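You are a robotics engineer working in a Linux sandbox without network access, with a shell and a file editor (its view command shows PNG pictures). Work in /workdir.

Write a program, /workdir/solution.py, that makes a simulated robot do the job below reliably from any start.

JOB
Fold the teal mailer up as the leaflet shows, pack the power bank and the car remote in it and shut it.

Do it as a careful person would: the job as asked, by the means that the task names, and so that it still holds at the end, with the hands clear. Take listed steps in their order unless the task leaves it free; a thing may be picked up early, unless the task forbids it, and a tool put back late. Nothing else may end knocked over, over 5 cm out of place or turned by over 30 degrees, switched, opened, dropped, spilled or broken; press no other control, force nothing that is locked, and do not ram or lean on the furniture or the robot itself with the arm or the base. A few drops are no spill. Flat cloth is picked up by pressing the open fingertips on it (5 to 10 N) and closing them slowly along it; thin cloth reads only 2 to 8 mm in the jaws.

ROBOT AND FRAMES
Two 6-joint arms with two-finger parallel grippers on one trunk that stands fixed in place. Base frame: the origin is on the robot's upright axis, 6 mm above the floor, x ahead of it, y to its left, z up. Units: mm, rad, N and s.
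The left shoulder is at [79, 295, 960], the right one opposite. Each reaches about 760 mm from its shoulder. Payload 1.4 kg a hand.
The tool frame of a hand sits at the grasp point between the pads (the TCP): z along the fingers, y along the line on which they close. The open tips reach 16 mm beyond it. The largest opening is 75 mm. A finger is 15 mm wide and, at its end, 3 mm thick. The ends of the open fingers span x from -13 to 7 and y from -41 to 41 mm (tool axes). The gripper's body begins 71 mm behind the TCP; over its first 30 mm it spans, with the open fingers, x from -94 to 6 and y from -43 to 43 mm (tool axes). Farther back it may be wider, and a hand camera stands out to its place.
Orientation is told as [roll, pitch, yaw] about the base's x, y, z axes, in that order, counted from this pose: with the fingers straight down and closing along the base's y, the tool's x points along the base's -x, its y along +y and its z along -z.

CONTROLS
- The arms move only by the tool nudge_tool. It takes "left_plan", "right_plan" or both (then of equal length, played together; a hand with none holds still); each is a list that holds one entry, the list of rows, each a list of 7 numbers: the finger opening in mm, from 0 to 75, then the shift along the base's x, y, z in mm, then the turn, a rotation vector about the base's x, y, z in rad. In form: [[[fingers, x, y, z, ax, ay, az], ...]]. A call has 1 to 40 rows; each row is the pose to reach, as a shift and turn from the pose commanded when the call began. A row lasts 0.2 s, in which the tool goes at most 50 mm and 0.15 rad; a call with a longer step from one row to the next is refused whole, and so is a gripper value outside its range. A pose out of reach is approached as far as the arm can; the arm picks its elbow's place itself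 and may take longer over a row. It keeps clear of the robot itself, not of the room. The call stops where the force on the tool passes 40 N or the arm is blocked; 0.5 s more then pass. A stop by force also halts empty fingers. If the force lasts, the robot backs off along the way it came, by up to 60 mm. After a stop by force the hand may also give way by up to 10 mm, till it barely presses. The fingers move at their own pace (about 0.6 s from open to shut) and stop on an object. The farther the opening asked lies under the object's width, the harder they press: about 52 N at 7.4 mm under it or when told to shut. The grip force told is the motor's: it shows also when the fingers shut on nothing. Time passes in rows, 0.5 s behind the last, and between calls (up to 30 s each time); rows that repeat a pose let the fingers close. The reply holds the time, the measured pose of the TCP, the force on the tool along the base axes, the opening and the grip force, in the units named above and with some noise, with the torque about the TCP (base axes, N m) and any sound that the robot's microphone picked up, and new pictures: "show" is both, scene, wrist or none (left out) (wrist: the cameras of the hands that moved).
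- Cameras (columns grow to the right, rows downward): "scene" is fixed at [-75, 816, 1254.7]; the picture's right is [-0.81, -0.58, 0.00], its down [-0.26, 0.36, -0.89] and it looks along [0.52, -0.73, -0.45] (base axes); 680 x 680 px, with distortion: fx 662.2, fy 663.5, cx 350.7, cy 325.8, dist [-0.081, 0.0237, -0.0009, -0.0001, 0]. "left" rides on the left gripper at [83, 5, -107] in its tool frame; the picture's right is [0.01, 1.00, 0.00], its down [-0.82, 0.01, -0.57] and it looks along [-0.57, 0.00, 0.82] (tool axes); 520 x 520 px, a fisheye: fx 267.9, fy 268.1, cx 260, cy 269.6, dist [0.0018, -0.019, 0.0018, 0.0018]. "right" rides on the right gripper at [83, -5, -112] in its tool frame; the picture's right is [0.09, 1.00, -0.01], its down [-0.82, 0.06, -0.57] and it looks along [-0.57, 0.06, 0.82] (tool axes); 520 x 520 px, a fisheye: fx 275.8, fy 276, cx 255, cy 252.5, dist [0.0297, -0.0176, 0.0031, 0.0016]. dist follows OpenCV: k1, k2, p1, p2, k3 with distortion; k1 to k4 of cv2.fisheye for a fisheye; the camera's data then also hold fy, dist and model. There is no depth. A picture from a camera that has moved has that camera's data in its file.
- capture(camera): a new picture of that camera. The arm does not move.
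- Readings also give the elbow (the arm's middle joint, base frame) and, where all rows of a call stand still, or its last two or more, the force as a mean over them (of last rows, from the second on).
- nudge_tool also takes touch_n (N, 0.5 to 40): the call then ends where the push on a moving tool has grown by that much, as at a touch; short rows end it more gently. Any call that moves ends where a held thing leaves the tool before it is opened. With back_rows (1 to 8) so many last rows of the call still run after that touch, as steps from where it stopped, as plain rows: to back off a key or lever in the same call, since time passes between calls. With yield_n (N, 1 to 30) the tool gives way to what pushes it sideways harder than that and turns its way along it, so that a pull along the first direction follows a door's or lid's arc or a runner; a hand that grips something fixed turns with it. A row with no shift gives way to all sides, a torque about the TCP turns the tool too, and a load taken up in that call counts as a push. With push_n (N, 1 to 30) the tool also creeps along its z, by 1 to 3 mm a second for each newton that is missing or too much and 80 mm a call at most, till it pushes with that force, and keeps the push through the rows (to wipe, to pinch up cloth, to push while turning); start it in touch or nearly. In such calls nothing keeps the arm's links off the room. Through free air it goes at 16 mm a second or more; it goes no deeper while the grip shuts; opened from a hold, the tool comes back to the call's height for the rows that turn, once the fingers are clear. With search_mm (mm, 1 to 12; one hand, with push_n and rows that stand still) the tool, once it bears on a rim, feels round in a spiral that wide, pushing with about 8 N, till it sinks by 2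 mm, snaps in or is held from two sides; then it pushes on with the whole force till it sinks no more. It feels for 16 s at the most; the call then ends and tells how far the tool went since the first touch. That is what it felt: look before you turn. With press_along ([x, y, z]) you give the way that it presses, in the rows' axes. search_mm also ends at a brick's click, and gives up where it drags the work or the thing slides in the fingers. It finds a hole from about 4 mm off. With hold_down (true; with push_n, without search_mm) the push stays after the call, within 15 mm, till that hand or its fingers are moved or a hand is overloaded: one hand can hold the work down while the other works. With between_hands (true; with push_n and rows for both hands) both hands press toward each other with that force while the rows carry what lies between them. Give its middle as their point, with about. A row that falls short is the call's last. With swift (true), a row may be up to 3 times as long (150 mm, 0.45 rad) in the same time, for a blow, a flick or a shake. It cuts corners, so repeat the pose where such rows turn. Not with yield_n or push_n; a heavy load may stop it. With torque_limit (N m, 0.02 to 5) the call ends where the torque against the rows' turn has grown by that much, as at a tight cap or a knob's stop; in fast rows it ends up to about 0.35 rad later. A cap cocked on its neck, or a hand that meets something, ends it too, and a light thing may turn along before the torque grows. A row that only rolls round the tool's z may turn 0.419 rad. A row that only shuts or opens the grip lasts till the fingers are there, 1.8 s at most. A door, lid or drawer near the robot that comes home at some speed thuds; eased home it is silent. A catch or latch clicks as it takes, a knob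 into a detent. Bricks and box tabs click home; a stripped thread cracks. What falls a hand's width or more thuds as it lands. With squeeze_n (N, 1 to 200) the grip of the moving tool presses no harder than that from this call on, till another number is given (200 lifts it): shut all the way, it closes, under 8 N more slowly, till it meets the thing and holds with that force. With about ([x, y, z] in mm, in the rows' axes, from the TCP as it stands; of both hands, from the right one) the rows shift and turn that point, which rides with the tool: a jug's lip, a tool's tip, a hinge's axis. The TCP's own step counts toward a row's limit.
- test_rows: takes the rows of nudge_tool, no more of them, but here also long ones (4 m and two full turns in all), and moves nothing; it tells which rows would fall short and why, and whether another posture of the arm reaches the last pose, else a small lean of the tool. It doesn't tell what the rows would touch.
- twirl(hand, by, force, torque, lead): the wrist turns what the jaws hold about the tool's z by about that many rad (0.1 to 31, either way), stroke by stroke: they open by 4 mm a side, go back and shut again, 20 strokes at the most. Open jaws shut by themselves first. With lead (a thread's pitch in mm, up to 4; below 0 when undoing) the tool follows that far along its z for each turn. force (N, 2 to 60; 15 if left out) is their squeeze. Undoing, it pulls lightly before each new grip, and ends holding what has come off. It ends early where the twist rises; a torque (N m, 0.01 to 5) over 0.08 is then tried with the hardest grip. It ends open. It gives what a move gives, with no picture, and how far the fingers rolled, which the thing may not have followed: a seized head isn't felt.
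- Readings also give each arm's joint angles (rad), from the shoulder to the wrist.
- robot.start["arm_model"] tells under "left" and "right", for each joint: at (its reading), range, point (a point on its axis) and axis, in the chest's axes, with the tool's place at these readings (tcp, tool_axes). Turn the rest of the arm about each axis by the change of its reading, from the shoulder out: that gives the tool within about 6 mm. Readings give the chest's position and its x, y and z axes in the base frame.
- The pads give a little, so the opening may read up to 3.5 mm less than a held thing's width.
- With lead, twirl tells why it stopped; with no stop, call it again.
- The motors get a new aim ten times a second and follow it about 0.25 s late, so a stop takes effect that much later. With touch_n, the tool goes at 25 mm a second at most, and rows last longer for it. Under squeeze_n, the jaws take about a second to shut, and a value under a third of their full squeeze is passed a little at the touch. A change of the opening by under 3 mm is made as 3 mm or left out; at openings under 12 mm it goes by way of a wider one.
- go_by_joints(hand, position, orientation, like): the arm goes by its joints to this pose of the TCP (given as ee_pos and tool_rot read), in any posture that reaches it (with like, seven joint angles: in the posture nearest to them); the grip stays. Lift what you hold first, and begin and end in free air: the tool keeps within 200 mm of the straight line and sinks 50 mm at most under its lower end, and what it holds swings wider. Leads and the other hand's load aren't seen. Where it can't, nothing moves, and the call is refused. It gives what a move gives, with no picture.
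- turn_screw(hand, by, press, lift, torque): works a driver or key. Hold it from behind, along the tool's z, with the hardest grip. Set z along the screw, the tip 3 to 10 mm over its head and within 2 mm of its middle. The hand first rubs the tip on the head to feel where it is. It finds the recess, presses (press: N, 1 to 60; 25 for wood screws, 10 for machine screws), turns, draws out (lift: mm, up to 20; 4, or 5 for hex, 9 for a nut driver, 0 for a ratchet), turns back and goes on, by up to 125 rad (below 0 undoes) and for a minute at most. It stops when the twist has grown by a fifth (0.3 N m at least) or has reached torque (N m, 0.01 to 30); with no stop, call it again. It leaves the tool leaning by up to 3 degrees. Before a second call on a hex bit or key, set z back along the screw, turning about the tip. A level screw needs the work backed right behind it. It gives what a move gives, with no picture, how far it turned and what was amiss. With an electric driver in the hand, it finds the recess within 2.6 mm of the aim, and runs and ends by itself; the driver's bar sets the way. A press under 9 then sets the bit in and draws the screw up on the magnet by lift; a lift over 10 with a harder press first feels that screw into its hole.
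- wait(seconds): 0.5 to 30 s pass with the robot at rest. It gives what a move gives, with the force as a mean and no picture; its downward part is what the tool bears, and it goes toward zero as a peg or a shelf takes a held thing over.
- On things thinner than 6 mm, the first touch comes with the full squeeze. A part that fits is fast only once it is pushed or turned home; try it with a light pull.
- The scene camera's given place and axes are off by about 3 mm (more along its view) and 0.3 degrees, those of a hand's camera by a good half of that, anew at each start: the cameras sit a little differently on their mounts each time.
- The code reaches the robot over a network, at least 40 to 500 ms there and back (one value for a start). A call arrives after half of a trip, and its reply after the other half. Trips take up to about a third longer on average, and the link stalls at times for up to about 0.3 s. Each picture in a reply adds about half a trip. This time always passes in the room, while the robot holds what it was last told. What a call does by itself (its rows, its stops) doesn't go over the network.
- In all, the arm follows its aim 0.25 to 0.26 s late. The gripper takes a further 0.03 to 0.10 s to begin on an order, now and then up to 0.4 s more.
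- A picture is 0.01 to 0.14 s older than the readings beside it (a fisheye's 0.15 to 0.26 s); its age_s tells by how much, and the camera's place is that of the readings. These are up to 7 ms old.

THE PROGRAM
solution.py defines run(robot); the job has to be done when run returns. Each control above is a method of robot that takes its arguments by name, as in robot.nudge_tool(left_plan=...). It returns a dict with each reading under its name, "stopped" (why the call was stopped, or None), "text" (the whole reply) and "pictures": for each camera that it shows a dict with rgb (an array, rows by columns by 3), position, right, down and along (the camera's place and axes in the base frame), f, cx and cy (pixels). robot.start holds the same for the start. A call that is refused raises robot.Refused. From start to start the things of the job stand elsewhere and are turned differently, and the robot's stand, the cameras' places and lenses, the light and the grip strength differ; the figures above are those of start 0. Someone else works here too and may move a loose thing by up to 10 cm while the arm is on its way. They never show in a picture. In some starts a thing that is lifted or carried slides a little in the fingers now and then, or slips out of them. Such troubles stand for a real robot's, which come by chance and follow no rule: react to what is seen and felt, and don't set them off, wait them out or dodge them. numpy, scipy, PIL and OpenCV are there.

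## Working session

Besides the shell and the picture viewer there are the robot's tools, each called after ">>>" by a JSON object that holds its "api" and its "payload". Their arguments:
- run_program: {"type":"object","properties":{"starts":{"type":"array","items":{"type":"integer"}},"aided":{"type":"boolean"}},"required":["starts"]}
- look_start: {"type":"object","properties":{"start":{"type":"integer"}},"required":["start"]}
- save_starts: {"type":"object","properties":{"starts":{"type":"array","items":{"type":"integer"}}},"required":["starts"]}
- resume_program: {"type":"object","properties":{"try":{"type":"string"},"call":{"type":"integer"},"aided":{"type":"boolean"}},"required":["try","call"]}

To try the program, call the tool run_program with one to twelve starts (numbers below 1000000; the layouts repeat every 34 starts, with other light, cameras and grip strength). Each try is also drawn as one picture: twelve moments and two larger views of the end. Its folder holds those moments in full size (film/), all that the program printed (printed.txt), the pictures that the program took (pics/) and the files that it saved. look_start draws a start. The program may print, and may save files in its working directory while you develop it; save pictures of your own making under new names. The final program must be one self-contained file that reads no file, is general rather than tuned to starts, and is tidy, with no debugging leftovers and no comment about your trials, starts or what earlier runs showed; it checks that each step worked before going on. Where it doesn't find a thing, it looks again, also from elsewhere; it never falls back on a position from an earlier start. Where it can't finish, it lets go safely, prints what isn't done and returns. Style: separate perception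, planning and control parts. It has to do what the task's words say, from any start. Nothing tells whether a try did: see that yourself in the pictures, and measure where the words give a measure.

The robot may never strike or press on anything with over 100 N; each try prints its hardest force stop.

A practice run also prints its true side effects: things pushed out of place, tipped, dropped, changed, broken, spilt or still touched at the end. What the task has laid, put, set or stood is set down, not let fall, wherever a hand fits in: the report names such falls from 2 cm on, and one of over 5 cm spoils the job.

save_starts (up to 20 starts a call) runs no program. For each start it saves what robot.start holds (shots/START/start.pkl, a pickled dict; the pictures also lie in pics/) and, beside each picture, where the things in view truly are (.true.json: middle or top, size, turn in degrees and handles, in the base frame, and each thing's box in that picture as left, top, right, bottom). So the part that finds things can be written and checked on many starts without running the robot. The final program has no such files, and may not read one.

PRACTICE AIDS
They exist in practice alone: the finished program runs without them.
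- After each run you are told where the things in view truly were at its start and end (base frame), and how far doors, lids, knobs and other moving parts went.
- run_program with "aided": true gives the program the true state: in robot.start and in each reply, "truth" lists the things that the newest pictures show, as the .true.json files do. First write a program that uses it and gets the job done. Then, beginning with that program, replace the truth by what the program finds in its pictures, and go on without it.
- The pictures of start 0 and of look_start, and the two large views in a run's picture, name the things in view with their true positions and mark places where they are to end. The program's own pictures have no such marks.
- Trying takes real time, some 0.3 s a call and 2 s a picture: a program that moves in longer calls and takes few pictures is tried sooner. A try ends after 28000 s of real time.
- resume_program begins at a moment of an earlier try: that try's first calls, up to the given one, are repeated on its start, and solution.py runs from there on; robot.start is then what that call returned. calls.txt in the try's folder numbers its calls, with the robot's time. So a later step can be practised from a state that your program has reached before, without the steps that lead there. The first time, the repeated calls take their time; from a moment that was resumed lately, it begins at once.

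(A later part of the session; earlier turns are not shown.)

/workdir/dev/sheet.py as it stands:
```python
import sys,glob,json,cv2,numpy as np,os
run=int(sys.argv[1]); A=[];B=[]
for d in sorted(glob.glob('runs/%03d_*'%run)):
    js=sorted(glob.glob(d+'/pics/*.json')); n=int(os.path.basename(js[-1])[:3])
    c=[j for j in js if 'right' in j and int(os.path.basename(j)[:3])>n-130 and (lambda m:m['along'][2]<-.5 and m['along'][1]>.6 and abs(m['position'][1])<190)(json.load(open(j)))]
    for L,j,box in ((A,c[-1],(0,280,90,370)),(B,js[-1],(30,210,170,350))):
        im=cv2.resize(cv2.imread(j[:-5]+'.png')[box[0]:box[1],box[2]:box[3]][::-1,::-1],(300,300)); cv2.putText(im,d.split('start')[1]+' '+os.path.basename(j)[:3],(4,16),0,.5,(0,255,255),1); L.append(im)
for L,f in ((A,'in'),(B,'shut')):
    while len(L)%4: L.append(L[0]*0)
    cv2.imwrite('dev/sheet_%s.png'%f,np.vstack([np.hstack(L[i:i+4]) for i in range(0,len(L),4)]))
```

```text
truly, at the start (base frame, mm): teal mailer middle [445.0, -78.0, 734.0], turned 140.0 degrees; power bank middle [525.0, 120.0, 740.0], turned 105.0 degrees; teal mailer inside top [442.0, -81.0, 735.0], turned 140.0 degrees; car remote middle [231.0, -407.0, 740.0], turned -144.0 degrees; teal mailer tuck flap middle [291.0, -259.0, 734.0], turned to -0.0 degrees (shut 90.0, open 0.0); teal mailer lid middle [340.0, -201.0, 734.0], turned to -0.0 degrees (shut 90.0, open 0.0); teal mailer left lid wing middle [415.0, -265.0, 734.0], turned to 0.0 degrees (shut 90.0, open 0.0); teal mailer right lid wing middle [265.0, -138.0, 734.0], turned to 0.0 degrees (shut 90.0, open 0.0); teal mailer back wall middle [392.0, -140.0, 734.0], turned to -0.0 degrees (shut 90.0, open 0.0); teal mailer left back ear middle [475.0, -209.0, 734.0], turned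 to 0.0 degrees (shut 90.0, open 0.0); teal mailer right back ear middle [311.0, -69.0, 734.0], turned to 0.0 degrees (shut 90.0, open 0.0); teal mailer left outer wall middle [534.0, -154.0, 734.0], turned to -0.0 degrees (shut 90.0, open 0.0); teal mailer right outer wall middle [355.0, -2.0, 734.0], turned to -0.0 degrees (shut 90.0, open 0.0); teal mailer left wall top middle [559.0, -175.0, 734.0], turned to 0.0 degrees (shut 90.0, open 0.0); teal mailer right wall top middle [330.0, 19.0, 734.0], turned to 0.0 degrees (shut 90.0, open 0.0); teal mailer left inner wall middle [583.0, -196.0, 734.0], turned to 0.0 degrees (shut 90.0, open 0.0)
truly, at the end (base frame, mm): teal mailer middle [464.0, 13.0, 734.0], turned -96.0 degrees; teal mailer left wall top middle [474.0, 98.0, 793.0], turned to 80.3 degrees (shut 90.0, open 0.0); teal mailer left outer wall middle [474.0, 101.0, 763.0], turned to 89.6 degrees (shut 90.0, open 0.0); teal mailer left inner wall middle [473.0, 94.0, 765.0], turned to 98.9 degrees (shut 90.0, open 0.0); teal mailer right wall top middle [455.0, -71.0, 793.0], turned to 80.5 degrees (shut 90.0, open 0.0); teal mailer right outer wall middle [455.0, -75.0, 763.0], turned to 89.6 degrees (shut 90.0, open 0.0); teal mailer right inner wall middle [456.0, -68.0, 765.0], turned to 98.7 degrees (shut 90.0, open 0.0); teal mailer front wall middle [412.0, 19.0, 763.0], turned to 89.1 degrees (shut 90.0, open 0.0); teal mailer lid middle [465.0, 13.0, 790.0], turned to 91.3 degrees (shut 90.0, open 0.0)
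truly, parts that move: teal mailer tuck flap turns from 90 (shut) to 0 (open) degrees: -0 at the start, -0 to 139.1 on the way, 88.3 at the end; teal mailer lid turns from 90 (shut) to 0 (open) degrees: -0 at the start, -13 to 91.3 on the way, 91.3 at the end; teal mailer left lid wing turns from 90 (shut) to 0 (open) degrees: 0 at the start, -8 to 161.9 on the way, 89 at the end; teal mailer right lid wing turns from 90 (shut) to 0 (open) degrees: 0 at the start, -8 to 172 on the way, 89.9 at the end; teal mailer back wall turns from 90 (shut) to 0 (open) degrees: -0 at the start, -0 to 150.6 on the way, 91.3 at the end; teal mailer left back ear turns from 90 (shut) to 0 (open) degrees: 0 at the start, -37.6 to 171.8 on the way, 89.5 at the end; teal mailer right back ear turns from 90 (shut) to 0 (open) degrees: 0 at the start, -37.6 to 157 on the way, 89.5 at the end; teal mailer left outer wall turns from 90 (shut) to 0 (open) degrees: -0 at the start, -0 to 90.6 on the way, 89.6 at the end
The mailer is folded, packed and shut.

start 949263: the program ran to its end; ended at 871 s after 439 calls; force stops 0; side effects: none; picture: runs/113_start949263/film.png
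truly, at the start (base frame, mm): teal mailer middle [460.0, 21.0, 743.0], turned -62.0 degrees; power bank middle [403.0, -304.0, 751.0], turned -73.0 degrees; teal mailer inside top [463.0, 23.0, 745.0], turned -62.0 degrees; car remote middle [359.0, 314.0, 750.0], turned 103.0 degrees; teal mailer left inner wall middle [374.0, 181.0, 743.0], turned to 0.0 degrees (shut 90.0, open 0.0); teal mailer left wall top middle [389.0, 153.0, 743.0], turned to 0.0 degrees (shut 90.0, open 0.0); teal mailer left outer wall middle [404.0, 124.0, 743.0], turned to -0.0 degrees (shut 90.0, open 0.0); teal mailer left front ear middle [338.0, 78.0, 743.0], turned to -0.0 degrees (shut 90.0, open 0.0); teal mailer left back ear middle [480.0, 154.0, 743.0], turned to 0.0 degrees (shut 90.0, open 0.0); teal mailer front wall middle [388.0, -17.0, 743.0], turned to 0.0 degrees (shut 90.0, open 0.0); teal mailer left lid wing middle [557.0, 183.0, 743.0], turned to 0.0 degrees (shut 90.0, open 0.0); teal mailer back wall middle [532.0, 59.0, 743.0], turned to -0.0 degrees (shut 90.0, open 0.0); teal mailer right front ear middle [440.0, -112.0, 743.0], turned to -0.0 degrees (shut 90.0, open 0.0); teal mailer lid middle [602.0, 97.0, 743.0], turned to -0.0 degrees (shut 90.0, open 0.0); teal mailer right outer wall middle [515.0, -83.0, 743.0], turned to -0.0 degrees (shut 90.0, open 0.0); teal mailer right wall top middle [530.0, -112.0, 743.0], turned to 0.0 degrees (shut 90.0, open 0.0)
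truly, at the end (base frame, mm): teal mailer middle [418.0, 16.0, 743.0], turned -94.0 degrees; teal mailer left wall top middle [425.0, 101.0, 802.0], turned to 81.5 degrees (shut 90.0, open 0.0); teal mailer left outer wall middle [425.0, 104.0, 773.0], turned to 89.6 degrees (shut 90.0, open 0.0); teal mailer left inner wall middle [424.0, 97.0, 774.0], turned to 97.7 degrees (shut 90.0, open 0.0); teal mailer right wall top middle [412.0, -69.0, 802.0], turned to 80.4 degrees (shut 90.0, open 0.0); teal mailer right outer wall middle [412.0, -72.0, 773.0], turned to 89.6 degrees (shut 90.0, open 0.0); teal mailer right inner wall middle [412.0, -65.0, 774.0], turned to 98.8 degrees (shut 90.0, open 0.0); teal mailer front wall middle [365.0, 20.0, 772.0], turned to 89.1 degrees (shut 90.0, open 0.0); teal mailer lid middle [419.0, 16.0, 799.0], turned to 91.3 degrees (shut 90.0, open 0.0)
truly, parts that move: teal mailer left inner wall turns from 90 (shut) to 0 (open) degrees: 0 at the start, 0 to 111.8 on the way, 97.7 at the end; teal mailer left wall top turns from 90 (shut) to 0 (open) degrees: 0 at the start, 0 to 98.1 on the way, 81.5 at the end; teal mailer left outer wall turns from 90 (shut) to 0 (open) degrees: -0 at the start, -0 to 90.6 on the way, 89.6 at the end; teal mailer left front ear turns from 90 (shut) to 0 (open) degrees: -0 at the start, -75 to 163.2 on the way, 89.5 at the end; teal mailer left back ear turns from 90 (shut) to 0 (open) degrees: 0 at the start, -44.7 to 161.5 on the way, 89.5 at the end; teal mailer front wall turns from 90 (shut) to 0 (open) degrees: 0 at the start, 0 to 160.3 on the way, 89.1 at the end; teal mailer left lid wing turns from 90 (shut) to 0 (open) degrees: 0 at the start, -13.7 to 159.6 on the way, 89.6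 at the end; teal mailer back wall turns from 90 (shut) to 0 (open) degrees: -0 at the start, -0 to 152.4 on the way, 91.3 at the end
The mailer is folded, packed and shut.

start 321594: the program ran to its end; ended at 935 s after 420 calls; force stops 0; side effects: none; picture: runs/113_start321594/film.png
truly, at the start (base frame, mm): teal mailer middle [383.0, -29.0, 732.0], turned -91.0 degrees; power bank middle [547.0, -272.0, 738.0], turned 104.0 degrees; teal mailer inside top [387.0, -30.0, 734.0], turned -91.0 degrees; car remote middle [282.0, 168.0, 739.0], turned 119.0 degrees; teal mailer right inner wall middle [381.0, -211.0, 732.0], turned to 0.0 degrees (shut 90.0, open 0.0); teal mailer right wall top middle [381.0, -179.0, 732.0], turned to 0.0 degrees (shut 90.0, open 0.0); teal mailer right outer wall middle [382.0, -147.0, 732.0], turned to -0.0 degrees (shut 90.0, open 0.0); teal mailer right back ear middle [462.0, -138.0, 732.0], turned to 0.0 degrees (shut 90.0, open 0.0); teal mailer right front ear middle [302.0, -136.0, 732.0], turned to -0.0 degrees (shut 90.0, open 0.0); teal mailer left front ear middle [304.0, 79.0, 732.0], turned to -0.0 degrees (shut 90.0, open 0.0); teal mailer front wall middle [302.0, -29.0, 732.0], turned to 0.0 degrees (shut 90.0, open 0.0); teal mailer right lid wing middle [544.0, -129.0, 732.0], turned to 0.0 degrees (shut 90.0, open 0.0); teal mailer left outer wall middle [384.0, 88.0, 732.0], turned to -0.0 degrees (shut 90.0, open 0.0); teal mailer left wall top middle [385.0, 120.0, 732.0], turned to 0.0 degrees (shut 90.0, open 0.0); teal mailer back wall middle [465.0, -30.0, 732.0], turned to -0.0 degrees (shut 90.0, open 0.0); teal mailer left inner wall middle [385.0, 152.0, 732.0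], turned to 0.0 degrees (shut 90.0, open 0.0)
truly, at the end (base frame, mm): teal mailer middle [407.0, 7.0, 732.0], turned -97.0 degrees; teal mailer right wall top middle [396.0, -77.0, 791.0], turned to 83.8 degrees (shut 90.0, open 0.0); teal mailer left wall top middle [417.0, 92.0, 791.0], turned to 80.9 degrees (shut 90.0, open 0.0); teal mailer right outer wall middle [396.0, -81.0, 761.0], turned to 89.5 degrees (shut 90.0, open 0.0); teal mailer right inner wall middle [397.0, -73.0, 762.0], turned to 95.5 degrees (shut 90.0, open 0.0); teal mailer left outer wall middle [418.0, 95.0, 761.0], turned to 89.6 degrees (shut 90.0, open 0.0); teal mailer left inner wall middle [417.0, 88.0, 763.0], turned to 98.3 degrees (shut 90.0, open 0.0); teal mailer front wall middle [354.0, 14.0, 761.0], turned to 89.1 degrees (shut 90.0, open 0.0); teal mailer tuck flap middle [357.0, 13.0, 760.0], turned to 88.3 degrees (shut 90.0, open 0.0); teal mailer lid middle [407.0, 7.0, 788.0], turned to 91.3 degrees (shut 90.0, open 0.0)
truly, parts that move: teal mailer right inner wall turns from 90 (shut) to 0 (open) degrees: 0 at the start, 0 to 99.6 on the way, 95.5 at the end; teal mailer right wall top turns from 90 (shut) to 0 (open) degrees: 0 at the start, 0 to 98.7 on the way, 83.8 at the end; teal mailer right outer wall turns from 90 (shut) to 0 (open) degrees: -0 at the start, -0 to 90.6 on the way, 89.5 at the end; teal mailer right back ear turns from 90 (shut) to 0 (open) degrees: 0 at the start, -44.9 to 154.7 on the way, 89.5 at the end; teal mailer right front ear turns from 90 (shut) to 0 (open) degrees: -0 at the start, -70.6 to 165.5 on the way, 89.5 at the end; teal mailer left front ear turns from 90 (shut) to 0 (open) degrees: -0 at the start, -70.6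 to 160.6 on the way, 89.5 at the end; teal mailer front wall turns from 90 (shut) to 0 (open) degrees: 0 at the start, 0 to 159 on the way, 89.1 at the end; teal mailer right lid wing turns from 90 (shut) to 0 (open) degrees: 0 at the start, -12.5 to 172 on the way, 90.1 at the end
The mailer is folded, packed and shut.

start 758063: the program ran to its end; ended at 944 s after 426 calls; force stops 0; side effects: none; picture: runs/113_start758063/film.png
truly, at the start (base frame, mm): teal mailer middle [483.0, 67.0, 740.0], turned -147.0 degrees; power bank middle [442.0, 304.0, 746.0], turned 73.0 degrees; teal mailer inside top [485.0, 64.0, 741.0], turned -147.0 degrees; car remote middle [449.0, -359.0, 747.0], turned -71.0 degrees; teal mailer right front ear middle [349.0, 76.0, 740.0], turned to -0.0 degrees (shut 90.0, open 0.0); teal mailer front wall middle [439.0, 135.0, 740.0], turned to 0.0 degrees (shut 90.0, open 0.0); teal mailer right outer wall middle [384.0, 3.0, 740.0], turned to -0.0 degrees (shut 90.0, open 0.0); teal mailer right wall top middle [357.0, -14.0, 740.0], turned to 0.0 degrees (shut 90.0, open 0.0); teal mailer right inner wall middle [330.0, -32.0, 740.0], turned to 0.0 degrees (shut 90.0, open 0.0); teal mailer left front ear middle [530.0, 193.0, 740.0], turned to -0.0 degrees (shut 90.0, open 0.0); teal mailer right back ear middle [436.0, -59.0, 740.0], turned to 0.0 degrees (shut 90.0, open 0.0); teal mailer back wall middle [527.0, -2.0, 740.0], turned to -0.0 degrees (shut 90.0, open 0.0); teal mailer left outer wall middle [581.0, 131.0, 740.0], turned to -0.0 degrees (shut 90.0, open 0.0); teal mailer left wall top middle [609.0, 148.0, 740.0], turned to 0.0 degrees (shut 90.0, open 0.0); teal mailer right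 lid wing middle [488.0, -122.0, 740.0], turned to 0.0 degrees (shut 90.0, open 0.0); teal mailer left back ear middle [617.0, 58.0, 740.0], turned to 0.0 degrees (shut 90.0, open 0.0)
truly, at the end (base frame, mm): teal mailer middle [427.0, 4.0, 740.0], turned -91.0 degrees; teal mailer right wall top middle [425.0, -81.0, 799.0], turned to 80.0 degrees (shut 90.0, open 0.0); teal mailer left wall top middle [428.0, 89.0, 799.0], turned to 80.4 degrees (shut 90.0, open 0.0); teal mailer right outer wall middle [425.0, -85.0, 769.0], turned to 89.6 degrees (shut 90.0, open 0.0); teal mailer right inner wall middle [425.0, -77.0, 771.0], turned to 99.2 degrees (shut 90.0, open 0.0); teal mailer left outer wall middle [428.0, 92.0, 769.0], turned to 89.6 degrees (shut 90.0, open 0.0); teal mailer left inner wall middle [428.0, 85.0, 771.0], turned to 98.8 degrees (shut 90.0, open 0.0); teal mailer front wall middle [374.0, 5.0, 769.0], turned to 89.1 degrees (shut 90.0, open 0.0); teal mailer lid middle [427.0, 4.0, 796.0], turned to 91.3 degrees (shut 90.0, open 0.0)
truly, parts that move: teal mailer right front ear turns from 90 (shut) to 0 (open) degrees: -0 at the start, -73.1 to 166.6 on the way, 89.5 at the end; teal mailer front wall turns from 90 (shut) to 0 (open) degrees: 0 at the start, 0 to 159.7 on the way, 89.1 at the end; teal mailer right outer wall turns from 90 (shut) to 0 (open) degrees: -0 at the start, -0 to 90.6 on the way, 89.6 at the end; teal mailer right wall top turns from 90 (shut) to 0 (open) degrees: 0 at the start, 0 to 98.1 on the way, 80 at the end; teal mailer right inner wall turns from 90 (shut) to 0 (open) degrees: 0 at the start, 0 to 110.9 on the way, 99.2 at the end; teal mailer left front ear turns from 90 (shut) to 0 (open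) degrees: -0 at the start, -73.1 to 165.4 on the way, 89.5 at the end; teal mailer right back ear turns from 90 (shut) to 0 (open) degrees: 0 at the start, -45.2 to 164.6 on the way, 89.5 at the end; teal mailer back wall turns from 90 (shut) to 0 (open) degrees: -0 at the start, -0 to 152.5 on the way, 91.3 at the end
The mailer is folded, packed and shut.

start 925478: the program ran to its end; ended at 908 s after 470 calls; force stops 0; side effects: none; picture: runs/113_start925478/film.png
truly, at the start (base frame, mm): teal mailer middle [319.0, -45.0, 746.0], turned -87.0 degrees; power bank middle [333.0, -458.0, 753.0], turned 61.0 degrees; teal mailer inside top [323.0, -44.0, 748.0], turned -87.0 degrees; car remote middle [396.0, 190.0, 753.0], turned -18.0 degrees; teal mailer left outer wall middle [312.0, 73.0, 746.0], turned to -0.0 degrees (shut 90.0, open 0.0); teal mailer left wall top middle [311.0, 105.0, 746.0], turned to 0.0 degrees (shut 90.0, open 0.0); teal mailer right inner wall middle [329.0, -226.0, 746.0], turned to 0.0 degrees (shut 90.0, open 0.0); teal mailer left inner wall middle [309.0, 137.0, 746.0], turned to 0.0 degrees (shut 90.0, open 0.0); teal mailer left back ear middle [393.0, 67.0, 746.0], turned to 0.0 degrees (shut 90.0, open 0.0); teal mailer right wall top middle [327.0, -194.0, 746.0], turned to 0.0 degrees (shut 90.0, open 0.0); teal mailer left front ear middle [233.0, 59.0, 746.0], turned to -0.0 degrees (shut 90.0, open 0.0); teal mailer right outer wall middle [325.0, -162.0, 746.0], turned to -0.0 degrees (shut 90.0, open 0.0); teal mailer right front ear middle [245.0, -157.0, 746.0], turned to -0.0 degrees (shut 90.0, open 0.0); teal mailer back wall middle [400.0, -40.0, 746.0], turned to -0.0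 degrees (shut 90.0, open 0.0); teal mailer right back ear middle [405.0, -148.0, 746.0], turned to 0.0 degrees (shut 90.0, open 0.0); teal mailer left lid wing middle [475.0, 62.0, 746.0], turned to 0.0 degrees (shut 90.0, open 0.0)
truly, at the end (base frame, mm): teal mailer middle [403.0, 34.0, 746.0], turned -95.0 degrees; teal mailer left wall top middle [410.0, 119.0, 805.0], turned to 80.6 degrees (shut 90.0, open 0.0); teal mailer left outer wall middle [411.0, 122.0, 775.0], turned to 89.6 degrees (shut 90.0, open 0.0); teal mailer left inner wall middle [410.0, 115.0, 777.0], turned to 98.9 degrees (shut 90.0, open 0.0); teal mailer right wall top middle [395.0, -51.0, 805.0], turned to 78.5 degrees (shut 90.0, open 0.0); teal mailer right outer wall middle [395.0, -54.0, 775.0], turned to 89.6 degrees (shut 90.0, open 0.0); teal mailer right inner wall middle [396.0, -47.0, 777.0], turned to 100.7 degrees (shut 90.0, open 0.0); teal mailer front wall middle [350.0, 39.0, 775.0], turned to 89.1 degrees (shut 90.0, open 0.0); teal mailer lid middle [403.0, 34.0, 802.0], turned to 91.3 degrees (shut 90.0, open 0.0); leaflet middle [703.0, -216.0, 877.0], turned -118.0 degrees
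truly, parts that move: teal mailer left outer wall turns from 90 (shut) to 0 (open) degrees: -0 at the start, -0 to 90.7 on the way, 89.6 at the end; teal mailer left wall top turns from 90 (shut) to 0 (open) degrees: 0 at the start, 0 to 98.8 on the way, 80.6 at the end; teal mailer right inner wall turns from 90 (shut) to 0 (open) degrees: 0 at the start, 0 to 111.2 on the way, 100.7 at the end; teal mailer left inner wall turns from 90 (shut) to 0 (open) degrees: 0 at the start, 0 to 112.9 on the way, 98.9 at the end; teal mailer left back ear turns from 90 (shut) to 0 (open) degrees: 0 at the start, -45.4 to 162.5 on the way, 89.5 at the end; teal mailer right wall top turns from 90 (shut) to 0 (open) degrees: 0 at the start, 0 to 98.7 on the way, 78.5 at the end; teal mailer left front ear turns from 90 (shut) to 0 (open) degrees: -0 at the start, -75.2 to 165.7 on the way, 89.5 at the end; teal mailer right outer wall turns from 90 (shut) to 0 (open) degrees: -0 at the start, -0 to 90.7 on the way, 89.6 at the end
The mailer is folded, packed and shut.

start 518274: the program ran to its end; ended at 925 s after 418 calls; force stops 0; side effects: none; picture: runs/113_start518274/film.png
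truly, at the start (base frame, mm): teal mailer middle [392.0, 65.0, 743.0], turned -2.0 degrees; power bank middle [265.0, -281.0, 750.0], turned 162.0 degrees; teal mailer inside top [392.0, 69.0, 745.0], turned -2.0 degrees; car remote middle [344.0, 495.0, 749.0], turned -21.0 degrees; teal mailer left front ear middle [281.0, -12.0, 743.0], turned to -0.0 degrees (shut 90.0, open 0.0); teal mailer left outer wall middle [274.0, 68.0, 743.0], turned to -0.0 degrees (shut 90.0, open 0.0); teal mailer front wall middle [389.0, -17.0, 743.0], turned to 0.0 degrees (shut 90.0, open 0.0); teal mailer left wall top middle [242.0, 70.0, 743.0], turned to -0.0 degrees (shut 90.0, open 0.0); teal mailer left inner wall middle [210.0, 71.0, 743.0], turned to -0.0 degrees (shut 90.0, open 0.0); teal mailer left lid wing middle [299.0, 230.0, 743.0], turned to 0.0 degrees (shut 90.0, open 0.0); teal mailer lid middle [397.0, 226.0, 743.0], turned to -0.0 degrees (shut 90.0, open 0.0); teal mailer left back ear middle [287.0, 148.0, 743.0], turned to 0.0 degrees (shut 90.0, open 0.0); teal mailer back wall middle [395.0, 146.0, 743.0], turned to -0.0 degrees (shut 90.0, open 0.0); teal mailer tuck flap middle [400.0, 302.0, 743.0], turned to -0.0 degrees (shut 90.0, open 0.0); teal mailer right front ear middle [497.0, -19.0, 743.0], turned to -0.0 degrees (shut 90.0, open 0.0); teal mailer right lid wing middle [495.0, 223.0, 743.0], turned to 0.0 degrees (shut 90.0, open 0.0)
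truly, at the end (base frame, mm): teal mailer left wall top middle [472.0, 110.0, 802.0], turned to 82.5 degrees (shut 90.0, open 0.0); teal mailer left outer wall middle [472.0, 113.0, 772.0], turned to 89.6 degrees (shut 90.0, open 0.0); teal mailer left inner wall middle [472.0, 106.0, 774.0], turned to 96.7 degrees (shut 90.0, open 0.0); teal mailer right wall top middle [467.0, -60.0, 802.0], turned to 79.5 degrees (shut 90.0, open 0.0); teal mailer right outer wall middle [467.0, -63.0, 772.0], turned to 89.6 degrees (shut 90.0, open 0.0); teal mailer right inner wall middle [467.0, -56.0, 774.0], turned to 99.7 degrees (shut 90.0, open 0.0); teal mailer front wall middle [417.0, 27.0, 772.0], turned to 89.1 degrees (shut 90.0, open 0.0); teal mailer lid middle [470.0, 25.0, 799.0], turned to 91.3 degrees (shut 90.0, open 0.0)
truly, parts that move: teal mailer left front ear turns from 90 (shut) to 0 (open) degrees: -0 at the start, -72.2 to 161.6 on the way, 89.5 at the end; teal mailer left outer wall turns from 90 (shut) to 0 (open) degrees: -0 at the start, -0 to 90.5 on the way, 89.6 at the end; teal mailer front wall turns from 90 (shut) to 0 (open) degrees: 0 at the start, 0 to 160.1 on the way, 89.1 at the end; teal mailer left wall top turns from 90 (shut) to 0 (open) degrees: -0 at the start, -0 to 98.9 on the way, 82.5 at the end; teal mailer left inner wall turns from 90 (shut) to 0 (open) degrees: -0 at the start, -0 to 112 on the way, 96.7 at the end; teal mailer left lid wing turns from 90 (shut) to 0 (open) degrees: 0 at the start, -9.3 to 153.7 on the way, 90.1 at the end; teal mailer lid turns from 90 (shut) to 0 (open) degrees: -0 at the start, -13.5 to 91.3 on the way, 91.3 at the end; teal mailer left back ear turns from 90 (shut) to 0 (open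) degrees: 0 at the start, -39.1 to 163.9 on the way, 89.5 at the end
The mailer is folded, packed and shut.

start 962370: the program ran to its end; ended at 921 s after 431 calls; force stops 0; side effects: none; picture: runs/113_start962370/film.png
truly, at the start (base frame, mm): teal mailer middle [460.0, -10.0, 736.0], turned 77.0 degrees; power bank middle [431.0, 468.0, 743.0], turned -153.0 degrees; teal mailer inside top [456.0, -9.0, 737.0], turned 77.0 degrees; car remote middle [590.0, -259.0, 742.0], turned 85.0 degrees; teal mailer left inner wall middle [420.0, -187.0, 736.0], turned to 0.0 degrees (shut 90.0, open 0.0); teal mailer left wall top middle [427.0, -156.0, 736.0], turned to 0.0 degrees (shut 90.0, open 0.0); teal mailer left outer wall middle [434.0, -125.0, 736.0], turned to -0.0 degrees (shut 90.0, open 0.0)
truly, at the end (base frame, mm): teal mailer middle [432.0, 17.0, 736.0], turned -88.0 degrees; teal mailer left wall top middle [430.0, 102.0, 794.0], turned to 81.1 degrees (shut 90.0, open 0.0); teal mailer left outer wall middle [429.0, 106.0, 765.0], turned to 89.6 degrees (shut 90.0, open 0.0); teal mailer left inner wall middle [430.0, 99.0, 766.0], turned to 98.1 degrees (shut 90.0, open 0.0); teal mailer right wall top middle [434.0, -68.0, 795.0], turned to 80.3 degrees (shut 90.0, open 0.0); teal mailer right outer wall middle [434.0, -71.0, 765.0], turned to 89.6 degrees (shut 90.0, open 0.0); teal mailer right inner wall middle [434.0, -64.0, 767.0], turned to 98.9 degrees (shut 90.0, open 0.0); teal mailer front wall middle [379.0, 16.0, 765.0], turned to 89.1 degrees (shut 90.0, open 0.0); teal mailer lid middle [432.0, 17.0, 792.0], turned to 91.2 degrees (shut 90.0, open 0.0)
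truly, parts that move: teal mailer left inner wall turns from 90 (shut) to 0 (open) degrees: 0 at the start, 0 to 108.4 on the way, 98.1 at the end; teal mailer left wall top turns from 90 (shut) to 0 (open) degrees: 0 at the start, 0 to 98.4 on the way, 81.1 at the end; teal mailer left outer wall turns from 90 (shut) to 0 (open) degrees: -0 at the start, -0 to 90.6 on the way, 89.6 at the end; teal mailer right lid wing turns from 90 (shut) to 0 (open) degrees: 0 at the start, -15.4 to 172 on the way, 91.5 at the end; teal mailer right back ear turns from 90 (shut) to 0 (open) degrees: 0 at the start, -47.2 to 166.4 on the way, 89.5 at the end; teal mailer right inner wall turns from 90 (shut) to 0 (open) degrees: 0 at the start, 0 to 111.6 on the way, 98.9 at the end; teal mailer left back ear turns from 90 (shut) to 0 (open) degrees: 0 at the start, -47.2 to 164.3 on the way, 89.5 at the end; teal mailer right wall top turns from 90 (shut) to 0 (open) degrees: 0 at the start, 0 to 98.2 on the way, 80.3 at the end
The mailer is folded, packed and shut.

start 614938: the program ran to its end; ended at 883 s after 416 calls; force stops 0; side effects: none; picture: runs/113_start614938/film.png
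truly, at the start (base frame, mm): teal mailer middle [444.0, 14.0, 745.0], turned -102.0 degrees; power bank middle [296.0, -270.0, 751.0], turned -100.0 degrees; teal mailer inside top [448.0, 13.0, 746.0], turned -102.0 degrees; car remote middle [466.0, 353.0, 752.0], turned 82.0 degrees; teal mailer left front ear middle [388.0, 136.0, 745.0], turned to -0.0 degrees (shut 90.0, open 0.0); teal mailer front wall middle [365.0, 30.0, 745.0], turned to 0.0 degrees (shut 90.0, open 0.0); teal mailer right front ear middle [344.0, -76.0, 745.0], turned to -0.0 degrees (shut 90.0, open 0.0); teal mailer right inner wall middle [408.0, -164.0, 745.0], turned to 0.0 degrees (shut 90.0, open 0.0); teal mailer right wall top middle [414.0, -133.0, 745.0], turned to 0.0 degrees (shut 90.0, open 0.0); teal mailer right outer wall middle [421.0, -101.0, 745.0], turned to -0.0 degrees (shut 90.0, open 0.0); teal mailer left outer wall middle [468.0, 129.0, 745.0], turned to -0.0 degrees (shut 90.0, open 0.0); teal mailer left wall top middle [475.0, 161.0, 745.0], turned to 0.0 degrees (shut 90.0, open 0.0); teal mailer left inner wall middle [481.0, 192.0, 745.0], turned to 0.0 degrees (shut 90.0, open 0.0); teal mailer right back ear middle [501.0, -108.0, 745.0], turned to 0.0 degrees (shut 90.0, open 0.0); teal mailer left back ear middle [545.0, 103.0, 745.0], turned to 0.0 degrees (shut 90.0, open 0.0); teal mailer back wall middle [524.0, -3.0, 745.0], turned to -0.0 degrees (shut 90.0, open 0.0)
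truly, at the end (base frame, mm): teal mailer middle [421.0, 9.0, 745.0], turned -97.0 degrees; teal mailer right wall top middle [411.0, -76.0, 803.0], turned to 81.1 degrees (shut 90.0, open 0.0); teal mailer left wall top middle [431.0, 93.0, 803.0], turned to 80.6 degrees (shut 90.0, open 0.0); teal mailer right outer wall middle [411.0, -79.0, 774.0], turned to 89.6 degrees (shut 90.0, open 0.0); teal mailer right inner wall middle [412.0, -72.0, 775.0], turned to 98.1 degrees (shut 90.0, open 0.0); teal mailer left outer wall middle [432.0, 96.0, 774.0], turned to 89.6 degrees (shut 90.0, open 0.0); teal mailer left inner wall middle [431.0, 89.0, 775.0], turned to 98.6 degrees (shut 90.0, open 0.0); teal mailer front wall middle [369.0, 15.0, 773.0], turned to 89.1 degrees (shut 90.0, open 0.0); teal mailer lid middle [422.0, 9.0, 800.0], turned to 91.3 degrees (shut 90.0, open 0.0)
truly, parts that move: teal mailer left front ear turns from 90 (shut) to 0 (open) degrees: -0 at the start, -73.9 to 163.8 on the way, 89.5 at the end; teal mailer front wall turns from 90 (shut) to 0 (open) degrees: 0 at the start, 0 to 159.9 on the way, 89.1 at the end; teal mailer right front ear turns from 90 (shut) to 0 (open) degrees: -0 at the start, -73.9 to 165.4 on the way, 89.5 at the end; teal mailer right inner wall turns from 90 (shut) to 0 (open) degrees: 0 at the start, 0 to 111.4 on the way, 98.1 at the end; teal mailer right wall top turns from 90 (shut) to 0 (open) degrees: 0 at the start, 0 to 98.1 on the way, 81.1 at the end; teal mailer right outer wall turns from 90 (shut) to 0 (open) degrees: -0 at the start, -0 to 90.7 on the way, 89.6 at the end; teal mailer left outer wall turns from 90 (shut) to 0 (open) degrees: -0 at the start, -0 to 90.6 on the way, 89.6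 at the end; teal mailer left wall top turns from 90 (shut) to 0 (open) degrees: 0 at the start, 0 to 99 on the way, 80.6 at the end
The mailer is folded, packed and shut.

start 224314: the program ran to its end; ended at 855 s after 414 calls; force stops 0; side effects: none; picture: runs/113_start224314/film.png
truly, at the start (base frame, mm): teal mailer middle [490.0, 34.0, 748.0], turned 46.0 degrees; power bank middle [471.0, -195.0, 754.0], turned 57.0 degrees; teal mailer inside top [487.0, 37.0, 749.0], turned 46.0 degrees; car remote middle [646.0, 318.0, 755.0], turned -163.0 degrees; teal mailer tuck flap middle [319.0, 199.0, 748.0], turned to -0.0 degrees (shut 90.0, open 0.0); teal mailer right lid wing middle [442.0, 217.0, 748.0], turned to 0.0 degrees (shut 90.0, open 0.0); teal mailer lid middle [374.0, 146.0, 748.0], turned to -0.0 degrees (shut 90.0, open 0.0); teal mailer left inner wall middle [364.0, -97.0, 748.0], turned to 0.0 degrees (shut 90.0, open 0.0)
truly, at the end (base frame, mm): teal mailer middle [457.0, 32.0, 748.0], turned -92.0 degrees; teal mailer left wall top middle [460.0, 117.0, 806.0], turned to 81.6 degrees (shut 90.0, open 0.0); teal mailer left outer wall middle [460.0, 120.0, 777.0], turned to 89.6 degrees (shut 90.0, open 0.0); teal mailer left inner wall middle [460.0, 113.0, 778.0], turned to 97.6 degrees (shut 90.0, open 0.0); teal mailer right wall top middle [454.0, -53.0, 806.0], turned to 80.4 degrees (shut 90.0, open 0.0); teal mailer right outer wall middle [454.0, -57.0, 777.0], turned to 89.6 degrees (shut 90.0, open 0.0); teal mailer right inner wall middle [455.0, -50.0, 778.0], turned to 98.8 degrees (shut 90.0, open 0.0); teal mailer front wall middle [404.0, 33.0, 776.0], turned to 89.1 degrees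 (shut 90.0, open 0.0); teal mailer lid middle [457.0, 32.0, 803.0], turned to 91.3 degrees (shut 90.0, open 0.0)
truly, parts that move: teal mailer tuck flap turns from 90 (shut) to 0 (open) degrees: -0 at the start, -0 to 137 on the way, 88.3 at the end; teal mailer right lid wing turns from 90 (shut) to 0 (open) degrees: 0 at the start, -9.8 to 172 on the way, 90.3 at the end; teal mailer lid turns from 90 (shut) to 0 (open) degrees: -0 at the start, -14.6 to 91.3 on the way, 91.3 at the end; teal mailer left inner wall turns from 90 (shut) to 0 (open) degrees: 0 at the start, 0 to 106.9 on the way, 97.6 at the end; teal mailer right back ear turns from 90 (shut) to 0 (open) degrees: 0 at the start, -40.2 to 166.6 on the way, 89.5 at the end; teal mailer left lid wing turns from 90 (shut) to 0 (open) degrees: 0 at the start, -9.8 to 160.1 on the way, 89 at the end; teal mailer left wall top turns from 90 (shut) to 0 (open) degrees: 0 at the start, 0 to 98.3 on the way, 81.6 at the end; teal mailer back wall turns from 90 (shut) to 0 (open) degrees: -0 at the start, -0 to 151.2 on the way, 91.3 at the end
The mailer is folded, packed and shut.
```

```bash
cd /workdir && cmp solution.py dev/v5.py && echo same && python3 dev/sheet.py 113 && ls -la dev/sheet_*.png && wc -l solution.py
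```

```text
same
-rw-r--r-- 1 agent agent 1367894 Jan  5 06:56 dev/sheet_both.png
-rw-r--r-- 1 agent agent 1340900 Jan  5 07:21 dev/sheet_in.png
-rw-r--r-- 1 agent agent 1156198 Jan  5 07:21 dev/sheet_shut.png
1991 solution.py
```

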